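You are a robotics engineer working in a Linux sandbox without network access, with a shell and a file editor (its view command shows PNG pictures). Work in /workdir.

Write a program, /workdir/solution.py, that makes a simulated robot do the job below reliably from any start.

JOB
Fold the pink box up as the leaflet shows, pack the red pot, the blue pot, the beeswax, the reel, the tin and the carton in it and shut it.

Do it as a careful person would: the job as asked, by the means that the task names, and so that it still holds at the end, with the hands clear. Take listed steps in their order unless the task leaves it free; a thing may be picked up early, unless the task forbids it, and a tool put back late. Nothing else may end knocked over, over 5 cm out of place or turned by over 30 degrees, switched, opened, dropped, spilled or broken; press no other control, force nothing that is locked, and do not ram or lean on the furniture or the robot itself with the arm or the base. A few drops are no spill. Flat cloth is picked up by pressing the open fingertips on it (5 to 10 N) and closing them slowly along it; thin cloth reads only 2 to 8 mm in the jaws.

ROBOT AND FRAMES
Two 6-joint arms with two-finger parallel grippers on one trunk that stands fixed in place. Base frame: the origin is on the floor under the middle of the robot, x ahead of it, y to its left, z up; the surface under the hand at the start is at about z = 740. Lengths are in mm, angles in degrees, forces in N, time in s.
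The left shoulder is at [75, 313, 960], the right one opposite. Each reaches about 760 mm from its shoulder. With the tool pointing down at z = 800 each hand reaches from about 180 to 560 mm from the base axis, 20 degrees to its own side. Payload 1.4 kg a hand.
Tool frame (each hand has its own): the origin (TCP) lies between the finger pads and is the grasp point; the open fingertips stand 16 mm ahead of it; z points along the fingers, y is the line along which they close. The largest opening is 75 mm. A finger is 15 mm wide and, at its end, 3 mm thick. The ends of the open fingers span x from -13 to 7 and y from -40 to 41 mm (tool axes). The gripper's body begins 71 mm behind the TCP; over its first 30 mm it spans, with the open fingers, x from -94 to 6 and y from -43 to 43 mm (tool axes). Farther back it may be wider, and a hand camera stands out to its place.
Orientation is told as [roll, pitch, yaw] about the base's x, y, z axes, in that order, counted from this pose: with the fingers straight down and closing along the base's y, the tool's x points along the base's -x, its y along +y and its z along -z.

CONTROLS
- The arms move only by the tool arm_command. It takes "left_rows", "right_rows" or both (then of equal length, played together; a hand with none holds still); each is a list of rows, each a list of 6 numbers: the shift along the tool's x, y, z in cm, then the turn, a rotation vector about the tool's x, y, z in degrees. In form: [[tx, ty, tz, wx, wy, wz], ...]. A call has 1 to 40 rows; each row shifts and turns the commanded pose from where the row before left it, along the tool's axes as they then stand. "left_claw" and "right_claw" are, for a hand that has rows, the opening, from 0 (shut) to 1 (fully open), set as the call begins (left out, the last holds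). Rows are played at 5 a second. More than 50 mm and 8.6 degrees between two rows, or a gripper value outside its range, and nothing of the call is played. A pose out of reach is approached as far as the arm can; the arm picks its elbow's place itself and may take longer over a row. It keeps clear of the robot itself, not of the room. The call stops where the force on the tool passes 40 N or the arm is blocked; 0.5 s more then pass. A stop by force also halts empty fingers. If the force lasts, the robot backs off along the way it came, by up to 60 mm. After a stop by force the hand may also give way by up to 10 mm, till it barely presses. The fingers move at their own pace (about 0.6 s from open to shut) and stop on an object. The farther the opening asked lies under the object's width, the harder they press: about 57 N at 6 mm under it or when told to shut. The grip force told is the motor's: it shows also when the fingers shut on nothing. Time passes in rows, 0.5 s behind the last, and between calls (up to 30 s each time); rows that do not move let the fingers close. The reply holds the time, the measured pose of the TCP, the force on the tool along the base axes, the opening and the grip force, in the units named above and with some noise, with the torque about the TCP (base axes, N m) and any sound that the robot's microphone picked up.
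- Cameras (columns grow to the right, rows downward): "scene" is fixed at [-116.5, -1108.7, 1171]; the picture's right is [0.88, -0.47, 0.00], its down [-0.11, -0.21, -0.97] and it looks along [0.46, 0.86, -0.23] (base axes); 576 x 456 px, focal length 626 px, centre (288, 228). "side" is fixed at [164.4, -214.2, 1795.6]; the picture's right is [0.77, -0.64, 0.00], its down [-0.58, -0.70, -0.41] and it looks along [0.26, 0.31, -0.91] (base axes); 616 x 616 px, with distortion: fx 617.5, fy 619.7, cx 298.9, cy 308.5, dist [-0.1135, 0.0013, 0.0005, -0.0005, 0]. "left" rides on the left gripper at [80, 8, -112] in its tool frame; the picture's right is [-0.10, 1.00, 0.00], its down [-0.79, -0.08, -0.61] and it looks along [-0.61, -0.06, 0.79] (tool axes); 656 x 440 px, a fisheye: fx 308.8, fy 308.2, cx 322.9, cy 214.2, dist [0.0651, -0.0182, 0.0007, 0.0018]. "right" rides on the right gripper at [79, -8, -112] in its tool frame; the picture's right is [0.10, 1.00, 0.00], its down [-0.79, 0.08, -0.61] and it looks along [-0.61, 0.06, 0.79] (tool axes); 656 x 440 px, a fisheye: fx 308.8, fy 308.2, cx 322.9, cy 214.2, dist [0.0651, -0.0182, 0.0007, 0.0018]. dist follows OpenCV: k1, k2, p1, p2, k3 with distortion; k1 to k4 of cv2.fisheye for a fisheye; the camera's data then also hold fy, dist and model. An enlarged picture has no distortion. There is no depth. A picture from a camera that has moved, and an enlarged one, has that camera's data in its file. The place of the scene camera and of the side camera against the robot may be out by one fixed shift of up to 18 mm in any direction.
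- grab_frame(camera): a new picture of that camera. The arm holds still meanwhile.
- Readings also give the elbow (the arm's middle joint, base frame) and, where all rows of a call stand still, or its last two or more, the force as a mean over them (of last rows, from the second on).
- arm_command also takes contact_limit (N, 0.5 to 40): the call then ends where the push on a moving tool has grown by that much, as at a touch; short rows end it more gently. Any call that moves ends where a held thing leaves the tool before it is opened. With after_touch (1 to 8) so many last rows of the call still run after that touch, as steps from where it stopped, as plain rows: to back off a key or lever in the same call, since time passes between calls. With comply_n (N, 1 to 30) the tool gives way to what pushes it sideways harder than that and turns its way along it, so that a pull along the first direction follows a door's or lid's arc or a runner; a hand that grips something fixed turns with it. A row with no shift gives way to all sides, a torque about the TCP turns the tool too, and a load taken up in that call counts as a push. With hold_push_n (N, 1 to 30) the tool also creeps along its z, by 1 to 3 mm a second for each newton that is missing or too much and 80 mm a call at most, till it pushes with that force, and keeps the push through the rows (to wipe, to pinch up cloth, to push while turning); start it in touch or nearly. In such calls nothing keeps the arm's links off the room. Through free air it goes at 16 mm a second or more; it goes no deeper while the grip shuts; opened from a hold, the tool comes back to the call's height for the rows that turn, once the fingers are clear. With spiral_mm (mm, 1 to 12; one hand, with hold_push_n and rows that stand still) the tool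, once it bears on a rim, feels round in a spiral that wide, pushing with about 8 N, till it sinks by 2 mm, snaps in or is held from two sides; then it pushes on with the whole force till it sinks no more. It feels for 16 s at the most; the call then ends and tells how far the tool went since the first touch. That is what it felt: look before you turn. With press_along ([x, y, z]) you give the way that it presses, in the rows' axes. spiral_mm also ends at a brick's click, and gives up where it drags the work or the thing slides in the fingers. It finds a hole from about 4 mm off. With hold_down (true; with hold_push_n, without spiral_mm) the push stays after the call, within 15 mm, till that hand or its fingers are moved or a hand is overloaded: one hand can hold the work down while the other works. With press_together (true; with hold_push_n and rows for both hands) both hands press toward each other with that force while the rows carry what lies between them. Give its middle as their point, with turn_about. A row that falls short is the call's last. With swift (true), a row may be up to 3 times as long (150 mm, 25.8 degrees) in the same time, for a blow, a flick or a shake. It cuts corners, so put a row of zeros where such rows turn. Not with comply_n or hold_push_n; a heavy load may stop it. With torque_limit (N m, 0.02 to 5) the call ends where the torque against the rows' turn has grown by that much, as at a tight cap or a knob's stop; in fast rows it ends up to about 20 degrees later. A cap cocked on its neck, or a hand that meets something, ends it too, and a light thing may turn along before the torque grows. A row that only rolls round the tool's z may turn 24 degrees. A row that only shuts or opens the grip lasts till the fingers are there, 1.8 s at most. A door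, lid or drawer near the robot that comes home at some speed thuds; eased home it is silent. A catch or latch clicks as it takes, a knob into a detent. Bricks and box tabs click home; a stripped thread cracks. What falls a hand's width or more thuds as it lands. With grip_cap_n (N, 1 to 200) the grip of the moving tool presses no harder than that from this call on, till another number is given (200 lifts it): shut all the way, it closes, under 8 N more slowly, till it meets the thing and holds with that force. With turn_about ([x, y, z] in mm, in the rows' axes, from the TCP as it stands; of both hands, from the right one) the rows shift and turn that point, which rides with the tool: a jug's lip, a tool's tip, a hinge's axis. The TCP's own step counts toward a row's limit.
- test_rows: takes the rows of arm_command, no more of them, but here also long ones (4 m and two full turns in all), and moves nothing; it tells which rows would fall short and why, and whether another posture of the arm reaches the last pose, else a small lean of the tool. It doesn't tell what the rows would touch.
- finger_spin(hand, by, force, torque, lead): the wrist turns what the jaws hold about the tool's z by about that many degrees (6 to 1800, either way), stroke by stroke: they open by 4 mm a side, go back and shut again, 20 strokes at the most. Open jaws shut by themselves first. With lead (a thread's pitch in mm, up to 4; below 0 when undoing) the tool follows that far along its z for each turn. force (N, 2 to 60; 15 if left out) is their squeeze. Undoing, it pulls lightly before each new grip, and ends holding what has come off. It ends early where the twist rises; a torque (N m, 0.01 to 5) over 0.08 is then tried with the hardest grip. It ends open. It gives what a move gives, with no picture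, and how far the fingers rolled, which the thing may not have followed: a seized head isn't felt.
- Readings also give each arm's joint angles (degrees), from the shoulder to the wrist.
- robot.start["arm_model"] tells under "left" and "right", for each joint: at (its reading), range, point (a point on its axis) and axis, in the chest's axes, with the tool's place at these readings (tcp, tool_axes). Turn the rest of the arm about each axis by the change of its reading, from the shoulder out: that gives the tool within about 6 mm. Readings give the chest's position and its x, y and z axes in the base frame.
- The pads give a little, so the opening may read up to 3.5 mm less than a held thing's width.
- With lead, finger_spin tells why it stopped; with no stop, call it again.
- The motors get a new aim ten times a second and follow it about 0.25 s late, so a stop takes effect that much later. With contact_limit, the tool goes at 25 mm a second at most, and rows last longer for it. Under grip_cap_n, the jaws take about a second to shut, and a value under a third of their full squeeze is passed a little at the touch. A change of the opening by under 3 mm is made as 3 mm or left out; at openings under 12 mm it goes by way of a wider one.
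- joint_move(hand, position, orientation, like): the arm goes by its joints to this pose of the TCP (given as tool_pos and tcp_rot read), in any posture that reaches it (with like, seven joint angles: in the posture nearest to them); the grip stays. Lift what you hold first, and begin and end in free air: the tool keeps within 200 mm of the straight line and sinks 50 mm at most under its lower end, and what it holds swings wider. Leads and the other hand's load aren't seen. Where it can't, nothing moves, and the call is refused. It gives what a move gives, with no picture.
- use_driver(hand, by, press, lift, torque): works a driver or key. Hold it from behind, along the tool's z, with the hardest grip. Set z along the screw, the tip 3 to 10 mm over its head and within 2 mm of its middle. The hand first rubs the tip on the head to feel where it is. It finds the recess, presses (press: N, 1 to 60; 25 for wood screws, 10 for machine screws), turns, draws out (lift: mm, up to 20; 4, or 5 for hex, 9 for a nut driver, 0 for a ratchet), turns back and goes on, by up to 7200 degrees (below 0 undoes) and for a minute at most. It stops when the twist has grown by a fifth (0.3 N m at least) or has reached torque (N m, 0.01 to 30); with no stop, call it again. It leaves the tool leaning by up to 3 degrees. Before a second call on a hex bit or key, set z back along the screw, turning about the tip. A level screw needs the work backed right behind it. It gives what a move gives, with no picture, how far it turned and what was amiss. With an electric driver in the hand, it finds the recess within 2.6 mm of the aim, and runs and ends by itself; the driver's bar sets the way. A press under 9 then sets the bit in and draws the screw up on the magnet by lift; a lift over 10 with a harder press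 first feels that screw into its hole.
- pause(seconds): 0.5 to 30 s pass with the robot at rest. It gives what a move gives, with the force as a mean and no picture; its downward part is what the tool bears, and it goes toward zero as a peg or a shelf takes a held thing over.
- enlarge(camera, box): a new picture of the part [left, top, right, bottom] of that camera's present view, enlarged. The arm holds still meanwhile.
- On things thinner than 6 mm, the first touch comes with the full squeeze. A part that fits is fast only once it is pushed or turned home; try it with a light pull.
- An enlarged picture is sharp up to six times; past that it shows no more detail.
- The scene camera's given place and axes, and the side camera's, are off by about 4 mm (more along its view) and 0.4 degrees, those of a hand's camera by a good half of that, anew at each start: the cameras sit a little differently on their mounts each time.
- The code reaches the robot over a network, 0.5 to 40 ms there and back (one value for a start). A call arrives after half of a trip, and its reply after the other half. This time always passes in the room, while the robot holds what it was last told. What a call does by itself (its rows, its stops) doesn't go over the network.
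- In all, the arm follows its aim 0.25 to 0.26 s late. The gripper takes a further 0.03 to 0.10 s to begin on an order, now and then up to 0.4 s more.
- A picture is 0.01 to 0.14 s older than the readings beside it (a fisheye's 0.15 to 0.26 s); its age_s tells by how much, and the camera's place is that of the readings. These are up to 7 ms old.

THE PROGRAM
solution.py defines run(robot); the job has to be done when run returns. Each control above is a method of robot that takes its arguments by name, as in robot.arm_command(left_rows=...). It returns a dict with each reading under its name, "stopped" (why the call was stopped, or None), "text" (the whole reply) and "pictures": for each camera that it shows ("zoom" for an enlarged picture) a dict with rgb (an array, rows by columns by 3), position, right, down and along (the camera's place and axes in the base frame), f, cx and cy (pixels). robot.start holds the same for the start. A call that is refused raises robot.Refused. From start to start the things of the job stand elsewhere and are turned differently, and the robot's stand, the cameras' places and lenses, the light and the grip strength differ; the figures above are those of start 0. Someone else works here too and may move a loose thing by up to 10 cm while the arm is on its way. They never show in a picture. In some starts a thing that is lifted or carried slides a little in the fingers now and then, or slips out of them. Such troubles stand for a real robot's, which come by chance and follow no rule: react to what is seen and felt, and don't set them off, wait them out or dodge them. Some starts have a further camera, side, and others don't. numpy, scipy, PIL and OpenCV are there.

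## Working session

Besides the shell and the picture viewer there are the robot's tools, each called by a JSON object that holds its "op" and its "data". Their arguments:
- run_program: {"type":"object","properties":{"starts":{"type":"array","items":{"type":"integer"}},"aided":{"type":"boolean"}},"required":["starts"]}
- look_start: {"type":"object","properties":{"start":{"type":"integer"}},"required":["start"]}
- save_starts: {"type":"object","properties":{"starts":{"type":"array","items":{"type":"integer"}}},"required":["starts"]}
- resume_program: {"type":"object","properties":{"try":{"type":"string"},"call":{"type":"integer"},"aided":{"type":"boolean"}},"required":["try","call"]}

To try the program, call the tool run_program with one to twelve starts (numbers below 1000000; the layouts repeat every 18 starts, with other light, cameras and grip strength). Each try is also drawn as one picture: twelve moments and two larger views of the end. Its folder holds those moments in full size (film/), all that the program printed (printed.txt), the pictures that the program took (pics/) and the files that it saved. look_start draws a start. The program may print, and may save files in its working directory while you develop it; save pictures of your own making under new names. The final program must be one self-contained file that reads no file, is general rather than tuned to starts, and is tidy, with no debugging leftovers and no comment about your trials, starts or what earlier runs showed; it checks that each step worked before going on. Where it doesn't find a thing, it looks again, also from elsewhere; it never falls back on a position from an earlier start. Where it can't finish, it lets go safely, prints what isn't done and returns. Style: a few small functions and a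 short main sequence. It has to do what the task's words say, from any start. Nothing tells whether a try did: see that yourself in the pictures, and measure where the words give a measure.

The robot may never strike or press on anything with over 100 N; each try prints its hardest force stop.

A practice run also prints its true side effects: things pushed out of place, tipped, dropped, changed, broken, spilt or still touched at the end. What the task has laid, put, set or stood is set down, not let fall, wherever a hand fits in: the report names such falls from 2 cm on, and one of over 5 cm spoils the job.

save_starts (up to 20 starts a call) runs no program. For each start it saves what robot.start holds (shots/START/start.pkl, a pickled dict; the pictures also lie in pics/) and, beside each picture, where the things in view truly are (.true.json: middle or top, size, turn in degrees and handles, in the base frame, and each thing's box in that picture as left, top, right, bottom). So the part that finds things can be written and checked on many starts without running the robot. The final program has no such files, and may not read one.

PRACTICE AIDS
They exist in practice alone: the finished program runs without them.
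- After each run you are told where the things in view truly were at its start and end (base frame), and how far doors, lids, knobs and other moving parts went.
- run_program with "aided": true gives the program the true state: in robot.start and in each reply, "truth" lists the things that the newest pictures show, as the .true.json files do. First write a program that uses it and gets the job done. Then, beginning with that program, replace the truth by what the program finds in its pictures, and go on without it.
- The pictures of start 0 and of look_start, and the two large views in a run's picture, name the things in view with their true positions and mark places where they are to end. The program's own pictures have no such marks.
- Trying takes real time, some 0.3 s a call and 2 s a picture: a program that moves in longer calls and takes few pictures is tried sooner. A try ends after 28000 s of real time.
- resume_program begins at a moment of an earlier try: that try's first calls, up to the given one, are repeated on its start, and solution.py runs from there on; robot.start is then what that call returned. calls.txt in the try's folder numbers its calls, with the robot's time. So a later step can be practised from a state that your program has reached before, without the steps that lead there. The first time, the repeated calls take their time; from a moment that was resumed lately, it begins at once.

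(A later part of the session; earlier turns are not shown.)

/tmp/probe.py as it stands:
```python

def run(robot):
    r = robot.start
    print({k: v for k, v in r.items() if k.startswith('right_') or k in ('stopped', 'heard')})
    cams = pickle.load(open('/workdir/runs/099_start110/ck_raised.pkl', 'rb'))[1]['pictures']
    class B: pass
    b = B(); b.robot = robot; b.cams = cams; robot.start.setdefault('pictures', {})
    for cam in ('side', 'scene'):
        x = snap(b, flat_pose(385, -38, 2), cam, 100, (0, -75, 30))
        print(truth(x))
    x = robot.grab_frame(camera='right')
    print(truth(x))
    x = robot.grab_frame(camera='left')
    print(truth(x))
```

```bash
cd /workdir; ls; wc -l dev/*.py; cat dev/f_sk.py
```

```text
__pycache__
dev
dev_bak_073
dev_bak_079
dev_bak_080
dev_bak_087
dev_bak_088
dev_bak_091
dev_bak_092
dev_bak_096
dev_bak_097
dev_bak_118
edit1.py
ev.py
ev2.py
final_A.py
final_B.py
final_C.py
km.py
lastopen.py
mk.sh
mkfinal.py
mkset.py
mm.py
mont.py
ov.py
pics
runs
shots
sm.py
solution.py
start0
summ.py
t10.py
t11.py
t4.py
t6.py
t7.py
t8.py
t8b.py
t9.py
tk.py
w1.py
w2.py
w3.py
w4.py
x2.py
x3.py
x4.py
x5.py
x6.py
xp
   129 dev/a_base.py
   251 dev/b_arm.py
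    79 dev/base.py
    31 dev/bot0.py
    31 dev/c2_find.py
    56 dev/c3_cal.py
   120 dev/c4_goods.py
    82 dev/c5_fit.py
   167 dev/c_box.py
    37 dev/cal1.py
    34 dev/cam.py
    13 dev/d2_look.py
   101 dev/d_dev.py
    48 dev/dry.py
    23 dev/e1.py
    24 dev/e2.py
    39 dev/e3.py
    60 dev/e4.py
    31 dev/e5.py
    81 dev/e6.py
     3 dev/e7.py
    33 dev/e8.py
   393 dev/f_sk.py
   298 dev/f_sk_old.py
   330 dev/f_sk_v2.py
    70 dev/fit0.py
   231 dev/g_lid.py
   258 dev/g_lid_air.py
   274 dev/h_pack.py
    41 dev/off.py
    81 dev/z_main.py
    30 dev/zz_final.py
  3479 total


# Moves about the box

def named(kind, s):
    return kind + '+-'[int(s < 0)]


def other(h):
    return HANDS[h == 'left']


def own(bot, h):
    """The box's axis that points to this hand's side."""
    return V if h == bot.back else -V


def near(bot):
    """The box's axis that points to the robot."""
    return -U * np.sign(bot.box[0, 0])


def finger(bot, tip, line, up, camera, half=0.0, force=(0, 0, 0)):
    """A waypoint in the box's frame: the fingertip `half` along the closing line lies at tip and exerts force."""
    R = bot.box[:3, :3]
    F = R @ np.asarray(force, float)
    return bot.box @ tool_at(tip - line * half, line, up, camera), np.r_[F, np.cross(R @ line * half, F)]


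def claw(h, opening):
    return {} if opening is None else {h + '_claw': float(np.clip(opening / 75, 0, 1))}


def move(bot, h, way, opening=None, **options):
    return bot.go(**{h: way}, **claw(h, opening), **options)


def reach(bot, h, way, opening=None, **options):
    """Bring the hand to a waypoint through free air."""
    for _ in range(2):
        there = bot.swing(**{h: way[0] if isinstance(way, tuple) else way}, **claw(h, opening), grip_cap_n=200, **options)
        bot.anchor(h)
        if there:
            return


def reaches(bot, h, T, margin=6):
    return bot.arms[h].posture(T, margin) is not None


def track(bot, h, way, most=5):
    """Follow waypoints against a resistance that is only roughly known, making up for the lag as it shows."""
    arm, more = bot.arms[h], np.zeros(6)
    for T, push in way:
        move(bot, h, (T, push + more), step=8)
        report(bot, f'  track {rnd(bot.box[:3, :3].T @ (push + more)[:3])}', bot.box, [h])
        more[:3] += 0.7 * (arm.load - (push + more)[:3])
        more *= min(1, most / (np.linalg.norm(more) + 1e-6))


def hold(bot, h, v, lean=30, press=20, u=0, arc=()):
    """Pin the box to the table with the shut fingertips, which come down by way of the arc's points."""
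    def at(z, f=0, v=v):
        return finger(bot, np.array([u, v, z]), V, turned(UP, own(bot, h), lean), near(bot), 0, -f * UP)

    above = [at(z, 0, v) for _, v, z in arc] or [at(100)]
    reach(bot, h, above[0], 0)
    move(bot, h, above[1:] + [at(15), at(9), at(5), at(2), at(3, press)], step=20, hold=1)
    bot.held = h, at(3, press)[1]
    report(bot, 'hold', bot.box, [h])


def let_go(bot, h):
    bot.held = None
    move(bot, h, [pose([0, 0, z]) @ bot.arms[h].now for z in (3, 100)], step=25)
    park(bot, h)


def park(bot, h):
    T = pose([270, 400 * bot.arms[h].side, 930], DOWN)
    if gap(bot.arms[h].goal, T)[0] > 10:
        reach(bot, h, T)


def look(bot, h, v, groups, side=None, height=95):
    """Look at the box from over the place v along it, and note its pose and the angles of the creases named."""
    lean, side = (18, own(bot, h)) if side is None else (8, side)
    names = [n for group in groups for n in group.split()]
    for z in (height, height / 2 + 122):
        reach(bot, h, finger(bot, np.array([0, v, z]) + (lean < 10) * 0.4 * (z - 95) * side, np.cross(UP, side), turned(UP, side, lean), side), 75, hold=2)
        view, eye = View(bot.picture(h)), bot.arms[h].eye()
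        keep(bot, 'look', h, view.pic, names=names, groups=groups, hulls=[g.hull(5) for g in bot.goods])
        for hull in [g.hull(5) for g in bot.goods] + ([apply(bot.box, TRAY)] if v > 200 else []):
            view.hide(apply(inv(eye), hull))
        C, angles, wrong = rough_fit(view, inv(bot.box) @ eye, bot.angles, [group.split() for group in groups])
        if wrong < 0.08 + 0.06 * (angles['lid'] > 45):
            C, bot.angles = fine_fit(view, C, angles, names)
            B = eye @ inv(C)
            bot.box = flat_pose(*B[:2, 3], bearing(B[:, 0]))
            told(bot, names, wrong)
            return view.pic, eye
        print('   look failed', keep.n, round(wrong, 3))
    raise Failed('the box does not look as it should')


def drag(bot, goal):
    """Slide the blank under two fingertips, which go further than it has to because they creep on it."""
    start, ways, far = bot.box, {}, {}
    end = pose(blend(start, goal, 1.2)[:3, 3], blend(start, goal, 1.35)[:3, :3])
    for h, v in ((bot.front, -20), (bot.back, 225)):
        spot = np.array([0, v, CARD]) + near(bot) * np.clip(apply(blend(start, goal, 0.4), [0, v, 0])[0] - 345, -40, 40)
        home = max(((bot.arms[h].points[0] - apply(B, spot)) * [1, 1, 0] for B in (start, end)), key=np.linalg.norm)
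        up, side = turned(UP, unit(home), np.clip(np.linalg.norm(home) / 4 - 105, 0, 35)), heading(115 * bot.arms[h].side)
        ways[h] = [tool_at(apply(blend(start, end, t), spot), np.cross(up, side), up, side) for t in np.linspace(0, 1, 4 + int(gap(start, end)[0] / 30))]
        far[h] = gap(ways[h][0], ways[h][-1])[0]
    press = {h: (4 + 6 * far[h] / max(far.values())) * UP for h in HANDS}
    bot.swing(**{h: pose(60 * UP) @ way[0] for h, way in ways.items()}, left_claw=0, right_claw=0)
    bot.go(**{h: [pose(10 * UP) @ way[0], way[0], (way[0], -press[h])] for h, way in ways.items()}, step=12)
    pull = {h: 0.25 * press[h][2] * unit(way[1][:3, 3] - way[0][:3, 3]) for h, way in ways.items()}
    for i in [*range(1, len(ways[h]))] + [-1] * 6:
        bot.go(**{h: (way[i], pull[h] - press[h]) for h, way in ways.items()}, step=12)
        report(bot, f'drag {rnd(pull["left"]*10)} {rnd(pull["right"]*10)}', goal)
        lag = {h: (apply(way[i], TIP * UP) - apply(bot.arms[h].now, TIP * UP)) * [1, 1, 0] for h, way in ways.items()}
        if i < 0 and max(map(np.linalg.norm, lag.values())) < 4:
            break
        pull = {h: pull[h] + 0.13 * lag[h] for h in HANDS}
        pull = {h: f * min(1, press[h][2] / np.linalg.norm(f)) for h, f in pull.items()}
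    bot.go(**{h: [(way[-1], -press[h]), way[-1], pose(80 * UP) @ way[-1]] for h, way in ways.items()})
    bot.box = goal


# Folding

class Crease:
    """The crease of a panel that lies on the table, in the box's frame, and how the hand h works on it."""

    def __init__(self, name, h, point, out, width, camera, roll, tilts=(0, 0)):
        self.name, self.point, self.out, self.width = name, np.array([*point, 0.0]), out, width
        self.h, self.camera, self.roll, self.tilts = h, camera, roll, tilts


def pry(bot, c, press=20):
    """One finger stands inside the crease, the other presses the panel's edge and lifts it."""
    arm, angle = bot.arms[c.h], bot.angles[c.name]
    inside = 7 + angle / 4
    span = inside + c.width * cos(angle)

    def at(w, roll, f=press, lift=0, share=0):
        line, tilt = turned(c.out, UP, roll), np.interp(roll, (20, 48), c.tilts)
        foot = c.point - inside * c.out + (CARD + lift + 4 * sin(tilt)) * UP
        return finger(bot, foot + share * w * line, line, turned(turned(UP, -c.out, roll), c.camera, tilt), c.camera, (share - 0.5) * w, -f * UP)

    wide = min(75, span + 10)
    reach(bot, c.h, at(wide, 8, 0, 70), wide)
    move(bot, c.h, [at(wide, -3.5, 0, z) for z in (45, 12, 7, 3, 0, -3)] + [at(wide, -3.5, 8, -1, 0.4)], step=15)
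    report(bot, 'landed', bot.box, [c.h])
    move(bot, c.h, at(span - 2, -3.5, 8, -1, 0.4), span - 2, hold=1)
    report(bot, 'closed', bot.box, [c.h])
    move(bot, c.h, at(span - 2, -3.5, press, 0, 0.25))
    move(bot, c.h, at(span - 3, -3.5, press, 0, 0.25), 0, hold=3, grip_cap_n=14)
    report(bot, 'pry', bot.box, [c.h])
    for roll in np.arange(1, 4) * c.roll / 3:
        move(bot, c.h, at(arm.opening - 1, roll), turn=2.5)
        report(bot, f'rolled {roll:.0f}', bot.box, [c.h])
        if arm.opening < c.width / 2:
            break
    move(bot, c.h, at(arm.opening, roll / 3, 10), turn=5)
    move(bot, c.h, at(0.5 * (arm.opening + wide), roll / 3, 8), wide, grip_cap_n=200)
    move(bot, c.h, [at(wide, roll / 6, 3), at(wide, 0, 0, 10), at(wide, 2, 0, 45), at(wide, 8, 0, 70)])


def sweep(bot, c, peak, press):
    """Bring a panel that stands off the table up and over with one finger, and press its crease."""
    angle, r = bot.angles[c.name], c.width - 9

    def at(x, z, f=(0, 0)):
        tilt = np.interp(x / c.width, (0.55, 0.85), (0, 4 + 2 * c.out @ near(bot)))
        line, up = turned(c.out, -UP, tilt), turned(turned(UP, c.out, tilt), c.camera, 10)
        return finger(bot, c.point + x * c.out + z * UP, line, up, c.camera, 37.5, f[0] * c.out + f[1] * UP)

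    def on(t, f):
        if t < 90:
            return at(c.width * cos(t) + 1.5 * sin(t), max(3, c.width * sin(t) - 9), (-f, 0))
        return at(r * cos(t) + 1.5 * sin(t), 1.5 + r * sin(t) - 1.5 * cos(t), (-f * sin(t), f * cos(t)))

    x = c.width * cos(angle) + 13
    reach(bot, c.h, at(x, 75), 75)
    move(bot, c.h, [at(x, max(3, c.width * sin(angle) - 12)), on(angle, 0), on(angle, 1)], step=15)
    report(bot, 'at', bot.box, [c.h])
    track(bot, c.h, [on(t, min(1.5 + t / 38, (t - angle) / 8)) for t in (35, 55, 75, 95, 112, 126, 138) if angle + 5 < t <= peak])
    if not press:
        return move(bot, c.h, [on(90, 0), on(70, 0), on(40, 0), at(45, 80)], step=15)
    move(bot, c.h, (on(peak, 0)[0], at(0, 0, (-0.15 * press, -press))[1]), hold=1)
    report(bot, f'f={press}', bot.box, [c.h])
    move(bot, c.h, [on(peak - 10, 3), on(125, 1), on(105, 0), at(6, c.width), at(12, 80)], step=15)


def crease(bot, c, check, goal, peak, press, ajar=12):
    """Pry a panel up till it is ajar, and fold it over till it rests at goal or beyond."""
    for _ in range(8):
        if bot.angles[c.name] >= goal:
            return
        if bot.angles[c.name] < ajar:
            pry(bot, c)
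        else:
            sweep(bot, c, peak, press)
            peak, press = min(peak + 4, 165), min(press + 4, 24) * (press > 0)
        check()
    raise Failed(f'the {c.name} does not stay folded')


def fold_sides(bot):
    """Stand both side walls up."""
    h = bot.front
    check = lambda: look(bot, h, -90, ['side+ fear+', 'side- fear-'])
    hold(bot, bot.back, 62, u=15 * near(bot)[0])
    check()
    for s in -near(bot)[0] * np.array([1, -1]):
        c = Crease(named('side', s), h, (76.5 * s, -45), s * U, 48, -V, 42, (0, 22) if s == near(bot)[0] else (10, 5))
        crease(bot, c, check, 87, 152, 22)
    let_go(bot, bot.back)


def on_ear(bot, name, spot, up, camera, angle, lift=0):
    """The tool's pose with the fingers on both faces of an ear, given on the flat blank."""
    T = panel_poses({'side+': 92, 'side-': 92, name: angle})[name]
    R = T[:3, :3]
    return bot.box @ tool_at(apply(T, [*spot, CARD / 2]) + lift * R @ up, R[:, 2], R @ up, R @ camera)


def turn_ear(bot, h, kind, s):
    """Take an ear by its faces and turn it in as far as the wrist goes."""
    name, d = named(kind, s), own(bot, h)
    angle, ways = bot.angles[name], []
    for camera in (d, -d):
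        at = lambda t, lift=0, camera=camera: on_ear(bot, name, (s * 107, d[1] * 120), s * U, camera, t, lift)
        span = [t for t in np.linspace(angle, 145, 25) if reaches(bot, h, at(t)) and reaches(bot, h, at(t, 45))]
        if span and span[0] < angle + 32:
            ways.append((span[np.argmax(np.diff(span + [999]) > 12)], span[0], at))
    if not ways:
        raise Failed(f'the {name} is out of reach')
    peak, first, at = max(ways, key=lambda way: way[0])
    rest = 0.6 * (peak - 20)
    askew = lambda lift: pose(at(angle, lift)[:3, 3], at(first)[:3, :3])
    reach(bot, h, askew(45), 30 + (first - angle) / 4)
    move(bot, h, [askew(0), at(first)], step=15)
    move(bot, h, at(first), 0, hold=3)
    report(bot, f'pinched {name} {angle:.0f} {first:.0f} {peak:.0f}', bot.box, [h])
    move(bot, h, [at(t) for a, b in ((first, peak), (peak, rest)) for t in [*np.linspace(a, b, int(abs(b - a) / 6) + 2), b]])
    move(bot, h, at(rest), 24, hold=1)
    move(bot, h, at(rest, 45), step=15)


def set_ear(bot, h, kind, s):
    """Lead an ear on with one finger, then squeeze it against its side wall so that it stays square."""
    d, wide = own(bot, h), 56
    def at(angle, z=31, f=0):
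        along, out = turned(d, -s * U, angle), turned(s * U, d, angle)
        tip = 76.5 * s * U + 78.6 * d + 41 * along + np.interp(angle, (90, 135), (7, 3)) * out + z * UP
        return finger(bot, tip, s * U, turned(UP, d, 25), d, -wide / 2, -f * out)
    angle = bot.angles[named(kind, s)]
    reach(bot, h, at(angle - 22, 85), wide)
    move(bot, h, [at(angle - 22), at(angle)] + [at(t, f=1.2) for t in range(90, 136, 15)], step=12, hold=1)
    report(bot, 'led', bot.box, [h])
    move(bot, h, at(135), 0, hold=5)
    report(bot, 'squeezed', bot.box, [h])
    move(bot, h, at(135), wide, hold=2)
    move(bot, h, [at(t) for t in (120, 105, 90, 75)] + [at(75, 85)], step=15)


def fold_ears(bot, h, kind):
    """Turn in both ears at this hand's end of the box."""
    d, ears = own(bot, h)[1], [kind + '+', kind + '-']
    park(bot, h)
    hold(bot, other(h), -d * 112)
    for _ in range(6):
        look(bot, h, d * 75, ['side+', 'side-', *ears])
        if min(bot.angles[n] for n in ears) >= 84:
            park(bot, h)
            let_go(bot, other(h))
            return
        for s, name in zip((1, -1), ears):
            if bot.angles[name] < 84:
                (turn_ear if bot.angles[name] < 55 else set_ear)(bot, h, kind, s)
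    raise Failed('the ears do not stay turned in')


def raise_front(bot, h, camera):
    """Slide the lower finger under the front and stand the front wall up."""
    def at(x, z, f=(0, 0), lean=50):
        return finger(bot, np.array([0, -81.5 - x, z]), turned(V, UP, lean), turned(UP, -V, lean), camera, -37.5, [0, f[0], f[1]])
    reach(bot, h, at(116, 60, lean=45), 75)
    move(bot, h, [at(114, 6), at(112, 1, (0, -5)), at(101, 1, (2, -5)), at(90, 1, (2, -4))], step=10, hold=1)
    report(bot, 'edge', bot.box, [h])
    for w in (at(84, 25, (1, 1)), at(60, 35, (1, 1)), at(32, 37, (1.5, 1.5), 45), at(10, 40, (3, 1), 45)):
        move(bot, h, w, step=8)
        report(bot, 'front', bot.box, [h])
    move(bot, h, [at(35, 45, lean=45), at(125, 60, lean=45)], step=12)
    report(bot, 'front rest', bot.box, [h])


def roll_front(bot, h, camera):
    """With one finger behind the front wall, press the inner wall down with the other."""
    def at(a, b, f=(0, 0)):
        A, B = (np.array([0, -81.5 + p[0], p[1]]) for p in (a, b))
        line = unit(A - B)
        return finger(bot, (A + B) / 2, line, np.cross(U, line), camera, 0, [0, *f]), np.linalg.norm(A - B)

    def on(front, total, r=35):
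        T = panel_poses({'front': front, 'roll': total})['inner']
        return apply(T, [0, -135.5 - r, 0])[1:] + [81.5, 0]

    front, total = bot.angles['front'], bot.angles['roll']
    pair = lambda a, f=(0, 0): at(a, a - [39, 39], f)[0]
    wall = lambda a: np.array([-1.5 - 20 * cos(a), 20])
    if total < 80:
        first = on(front, total)
        reach(bot, h, pair(first + [-45, 20]), 55)
        move(bot, h, [pair(first - [30, 0]), pair(first)], step=15)
        steps = ((65, total + 8, (0.5, 0)), (83, total + 18, (1.5, -0.5)), (83, 45, (1, -2)), (80, 70, (0, -4)))
        move(bot, h, [pair(on(a, t), f) for a, t, f in steps], step=8)
        report(bot, 'up', bot.box, [h])
    else:
        (T, _), w = at(on(front, total, 37) + [6, 8], wall(front) - [8, 0])
        reach(bot, h, T @ pose(-70 * UP), w)
        move(bot, h, T, step=15)
    for a, t in ((82, 90), (82, 105), (84, 120), (86, 135), (88, 150)):
        if t > min(total, 140):
            way, w = at(on(a, t, 37), wall(a), (-1.5, -5))
            move(bot, h, way, w, turn=4, hold=1)
            report(bot, f'roll {t} w={w:.0f}', bot.box, [h])
    move(bot, h, at((20, 16), (-1.5, 16), (0, -2))[0], 21, hold=1)
    report(bot, 'low', bot.box, [h])


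def lock_front(bot, h, camera, clicks):
    """Squeeze the two walls together, and stroke the inner one down with a light grip till its tabs click home."""
    at = lambda z, f=0, v=-78.5: finger(bot, np.array([0, v, z]), V, UP, camera, 0, -f * UP)
    high = at(30, -1, -77.5)
    for cap in (7, 9, 6, 12):
        for _ in range(3):
            move(bot, h, high, 19, grip_cap_n=200)
            move(bot, h, high, 0, hold=3)
            report(bot, 'squeeze', bot.box, [h])
            move(bot, h, high, 0, hold=3, grip_cap_n=cap - 3)
            report(bot, 'eased', bot.box, [h])
            if bot.reply[h + '_grip_force'] < 20:
                break
        move(bot, h, [at(27, 8), at(12, 2 * cap + 2)], 0, step=4, hold=2, grip_cap_n=cap)
        report(bot, 'stroke', bot.box, [h])
        move(bot, h, at(14))
        if bot.clicks >= clicks:
            break
    move(bot, h, at(14, 0, -74), 30, hold=2, grip_cap_n=200)
    report(bot, 'open', bot.box, [h])
    move(bot, h, at(75, 0, -74), step=15)


def seat_front(bot, h):
    """Press on the top of the rolled wall till its tabs are home."""
    on = lambda z, f=0: finger(bot, np.array([0, -75, z]), U, UP, -V, 0, -f * UP)
    reach(bot, h, on(75), 60)
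    move(bot, h, [on(58), on(53), on(48), on(48, 22)], hold=2, step=10)
    report(bot, 'seated', bot.box, [h])
    move(bot, h, [on(52), on(90)])


def fold_front(bot):
    """Stand the front wall up, roll it over the ears and lock its tabs in the slots."""
    h, clicks, roll = bot.front, bot.clicks + 2, 29
    hold(bot, bot.back, 34, 20, u=16 * near(bot)[0])
    raised = False
    for _ in range(12):
        look(bot, h, -120, ['front roll'], near(bot))
        front, total = bot.angles['front'], bot.angles['front'] + bot.angles['roll']
        if front > 80 and (bot.clicks >= clicks or total > 260):
            bot.angles['roll'] = 180.0
            park(bot, h)
            let_go(bot, bot.back)
            return
        if front > 30:
            checkpoint(bot, 'raised')
            roll_front(bot, h, near(bot))
            lock_front(bot, h, near(bot), clicks)
            if bot.clicks > clicks - 2:
                seat_front(bot, h)
        elif total > 25 or total > 6 and not raised:
            raise_front(bot, h, near(bot))
            raised = True
        else:
            pry(bot, Crease('roll', h, (0, -129.5), -V, 53.2, near(bot), roll), 18)
            roll, raised = min(roll + 3, 35), False
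    raise Failed('the front wall is not locked')
```

```bash
cd /workdir; cat mk.sh; cat xp/re145.py; cat xp/probe.py; cat dev/d_dev.py; cat dev/z_main.py; ls runs | tail -20
```

```text
#!/bin/bash
# mk.sh [upto] [run checkpoint]
cd /workdir/dev; cat a_base.py b_arm.py c_box.py c2_find.py c5_fit.py d_dev.py c3_cal.py c4_goods.py d2_look.py f_sk.py g_lid.py h_pack.py z_main.py > ../solution.py
if [ -n "$2" ]; then F="('$2', '$3')"; else F=None; fi
printf "\n\nUPTO, FROM = '${1:-done}', $F\n" >> ../solution.py
[ -n "$4" ] && cat "$4" >> ../solution.py
python3 -m py_compile ../solution.py
cp ../solution.py /tmp/devsol.py


def run(robot):
    global hold
    bot = resume(robot, '123_start145', 'raised')
    bot.take(robot.start)
    bot.watch = ('front', 'top', 'inner', 'fear+', 'fear-')
    bot.box = bot.delta @ true_box(robot.start) if truth(robot.start)[0] else flat_pose(392, -35, 2)
    print(truth(robot.start))
    f, b = bot.arms[bot.front], bot.arms[bot.back]
    f.resync()
    bot.anchor(bot.front)
    b.aim, b.lead, b.push = b.q.copy(), np.zeros(6), bot.held[1]
    bot.angles.update(front=0.0, roll=10.0)
    hold = lambda *a, **k: None
    n, plain = [0], look
    def counted(*a, **k):
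        n[0] += 1
        if n[0] > 2:
            raise Failed('enough')
        return plain(*a, **k)
    globals()['look'] = counted
    try:
        fold_front(bot)
    except Failed as e:
        print('FAILED', e)


def run(robot):
    bot = resume(robot, '123_start145', 'raised')
    bot.take(robot.start)
    bot.watch = ('front', 'top', 'inner', 'fear+', 'fear-')
    bot.box = bot.delta @ flat_pose(375, -38, -4)
    print(robot.start['stopped'], truth(robot.start))
    bot.take(robot.pause(seconds=0.5))
    for a in bot.arms.values():
        a.resync()
    report(bot, 'now', bot.box)
    print(vec(bot.box[:3, :3].T @ bot.arms['right'].now[:3, :3] @ DOWN), bot.box[:3, :3].T @ bot.arms['right'].now[:3, 1])
    robot.grab_frame(camera='right')
    snap(bot, bot.box, 'scene', 90, (0, -70, 35))


import pickle, sys
np.set_printoptions(suppress=True, precision=2, linewidth=170)
LOG = open('log.txt', 'w', buffering=1)
SHORT = {'left side': 'side-', 'right side': 'side+', 'left front ear': 'fear-', 'right front ear': 'fear+', 'left back ear': 'bear-', 'right back ear': 'bear+',
         'left lid wing': 'wing-', 'right lid wing': 'wing+', 'front wall': 'front', 'wall top': 'top', 'inner wall': 'inner', 'back wall': 'back', 'lid': 'lid', 'lid flap': 'flap'}


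def print(*a):
    LOG.write(' '.join(str(x) for x in a) + '\n')


def truth(r):
    t = {x['name']: x for x in r.get('truth', [])}
    b = t.get('pink box')
    return (b and (*b['centre'], b['yaw'], b['tilt'])), {SHORT[k[9:]]: v['now'] for k, v in t.items() if k[9:] in SHORT}


def true_box(r):
    b = truth(r)[0]
    return flat_pose(b[0], b[1], b[3])


def tip_pose(p, yaw, lean=(0, 0), at=(0, 0, TIP)):
    """lean: where the fingers point, as degrees toward +x and +y."""
    R = rotv([lean[1], -lean[0], 0]) @ rpy(0, 0, yaw)
    return pose(np.asarray(p, float) - R @ at, R)


def rnd(x):
    return '(' + ','.join(f'{v:.0f}' for v in x) + ')'


def report(bot, tag, B, hands=HANDS):
    s = f'{tag}'
    for h in hands:
        a = bot.arms[h]
        n, g = apply(inv(B) @ a.now, [0, 0, TIP]), apply(inv(B) @ a.goal, [0, 0, TIP])
        s += f' {h[0]} {rnd(n)} d{rnd(n - g)} e{rnd(B[:3, :3].T @ vec(a.now[:3, :3] @ a.goal[:3, :3].T) * 10)} F{rnd(-B[:3, :3].T @ a.force)} o{a.opening:.1f} g{bot.reply[h + "_grip_force"]:.0f}'
    b, ang = truth(bot.reply)
    old, bot.told = getattr(bot, 'told', {}), {**getattr(bot, 'told', {}), **ang}
    print(s, '|', b and [round(b[i]) for i in (0, 1, 2, 3)], ' '.join(f'{k}={v:.1f}' for k, v in sorted(ang.items()) if abs(v - old.get(k, 0)) > 1.5 or k in getattr(bot, 'watch', ())), *heard(bot))


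def heard(bot):
    return [l for l in bot.reply["text"].splitlines() if "hear" in l or "click" in l]


def full(bot):
    a = truth(snap(bot, bot.box, 'scene', 45, (-65, -60, 35)))[1]
    a.update(truth(snap(bot, bot.box, 'side', 45, (65, -60, 35)))[1])
    print('      ', ' '.join(f'{k}={v:.1f}' for k, v in sorted(a.items()) if abs(v) > .5))


def snap(bot, B, cam='side', w=170, at=(0, 0, 20)):
    p = bot.robot.start['pictures'].get(cam) or bot.cams[cam]
    c = apply(inv(cam_pose(p)) @ B, at)
    q, r = project(p, c), w / c[2] * p['f']
    H, W = p['rgb'].shape[:2]
    return bot.robot.enlarge(camera=cam, box=[int(max(0, q[0] - r)), int(max(0, q[1] - r)), int(min(W, q[0] + r)), int(min(H, q[1] + r))])


def keep(bot, tag, h, pic, **more):
    arm = bot.arms[h]
    keep.n = getattr(keep, 'n', 0) + 1
    pickle.dump(dict(tag=tag, h=h, pic=pic, q=arm.q, C=arm.now @ arm.mount, opening=arm.opening, box=bot.box, angles=dict(getattr(bot, 'angles', {})),
                     truth=bot.last.get('truth') if hasattr(bot, 'last') else None, **more), open(f'k{keep.n:03d}_{tag}.pkl', 'wb'))


class Counted:
    def __init__(self, robot, n=0, start=None):
        self.seen = {}
        self.r, self.n, self.start, self.Refused = robot, n, start or robot.start, robot.Refused

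    def __getattr__(self, k):
        def call(**kw):
            self.n += 1
            r = getattr(self.r, k)(**kw)
            self.seen.update(truth(r)[1])
            return r
        return call


def checkpoint(bot, name):
    state = {k: v for k, v in bot.__dict__.items() if k not in ('robot', 'arms', 'fit', 'goods', 'last')}
    pickle.dump((bot.robot.n, bot.robot.start, {h: a.__dict__ for h, a in bot.arms.items()}, state, [g.__dict__ for g in bot.goods]), open(f'ck_{name}.pkl', 'wb'))
    print('CHECKPOINT', name, bot.robot.n, f"t={bot.reply['time_s']:.0f}")


def resume(robot, run, name):
    import glob
    n, start, arms, state, things = pickle.load(open(sorted(glob.glob(f'/workdir/runs/{run}*/ck_{name}.pkl'), key=len)[0], 'rb'))
    bot = Bot(Counted(robot, n, start))
    bot.__dict__.update(state)
    bot.goods = goods()
    for g, t in zip(bot.goods, things):
        g.spot, g.yaw = t['spot'], t['yaw']
    for h in HANDS:
        bot.arms[h].__dict__.update({k: v for k, v in arms[h].items() if k != 'lo'})
    return bot


# The job

def find_box(bot, shots=()):
    """Calibrate both arms on the flat blank and note where it lies."""
    for stances in (SIGHTS, SURVEYS[:2] + SIGHTS, SIGHTS):
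        shots = list(shots)
        for stance in stances:
            shift = 0 if bot.box is None else np.clip(0.6 * apply(bot.box, [0, 70, 0])[1] - 15, -130, 130)
            stand(bot, stance, shift, left_claw=0, right_claw=0)
            shots += sight(bot)
        if min(sum(shot[0] == h for shot in shots) for h in HANDS) > 2:
            worst = calibrate(bot, bot.shots[:1] + [shots])
            print('calibrated', len(shots), round(worst, 1), bot.box[:2, 3], round(bearing(bot.box[:, 0]), 1), truth(bot.last)[0])
            if worst < 5:
                if truth(bot.last)[0]: bot.delta = bot.box @ inv(true_box(bot.last))
                bot.shots.append(shots)
                return
        shots = []
    raise Failed('the box is not to be seen')


def find_all(bot):
    """Find the blank, the things and the free table, and choose where to fold."""
    find_box(bot, sight(bot, bot.reply['pictures']) if bot.reply is bot.robot.start else [])
    maps = [bare_table(bot, *view) for view in survey(bot, bot.goods)]
    bot.spots, bot.room = maps[0][0], np.max([room for _, room in maps], 0)
    way = np.sign(bot.box[0, 0])
    bot.back, bot.front = HANDS[::int(way)]
    bot.home = flat_pose(385, -40 * way, 90 - 90 * way)


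def lay_out(bot):
    """Make room, and slide the blank to where both hands can work on it."""
    for _ in range(7):
        clear_table(bot)
        far, askew = gap(bot.box, bot.home)
        if far < 14 and askew < 4:
            return
        drag(bot, bot.home)
        find_box(bot)
    raise Failed('the box does not slide into reach')


def withdraw(bot):
    """Set down what is being carried, let go and take both hands away."""
    bot.held = None
    for h, arm in bot.arms.items():
        try:
            if h == bot.carrier:
                move(bot, h, pose((TABLE + 6 - apply(arm.now, TIP * UP)[2]) * UP) @ arm.now, step=10, hold=1)
            move(bot, h, arm.now, arm.opening + 12, hold=3, grip_cap_n=200)
            move(bot, h, pose(max(0, TABLE + 130 - arm.now[2, 3]) * UP) @ arm.now @ pose(-30 * UP), step=15)
            park(bot, h)
        except (Failed, bot.robot.Refused):
            print(f'The {h} hand is not parked.')


STEPS = [('found', find_all), ('cleared', clear_table), ('laid', lay_out), ('sides', fold_sides), ('fears', lambda bot: fold_ears(bot, bot.front, 'fear')), ('bears', lambda bot: fold_ears(bot, bot.back, 'bear')),
         ('tray', fold_front), ('gathered', gather), ('open', raise_back), ('edges', fold_lid_edges),
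         ('packed', lambda bot: [pack(bot, g) for g in bot.goods]), ('done', shut_lid)]


def run(robot):
    names = [n for n, _ in STEPS]
    if FROM:
        bot = resume(robot, *FROM)
    else:
        bot = Bot(Counted(robot))
    todo, setbacks = STEPS[names.index({'raised': 'bears', 'flap': 'open'}.get(FROM[1], FROM[1])) + 1 if FROM else 0:names.index(UPTO) + 1], 0
    while todo:
        try:
            todo[0][1](bot)
            checkpoint(bot, todo.pop(0)[0])
        except (Failed, robot.Refused) as e:
            print('FAILED', e)
            withdraw(bot)
            setbacks += 1
            if setbacks > 2 or len(todo) == 1:
                return
121_start137
122_start139
122_start140
122_start141
122_start142
122_start143
122_start144
122_start145
122_start146
122_start147
122_start148
122_start149
122_start150
123_start145
123_start146
124_start145
125_start145
126_start145
127_start145
128_start145
```

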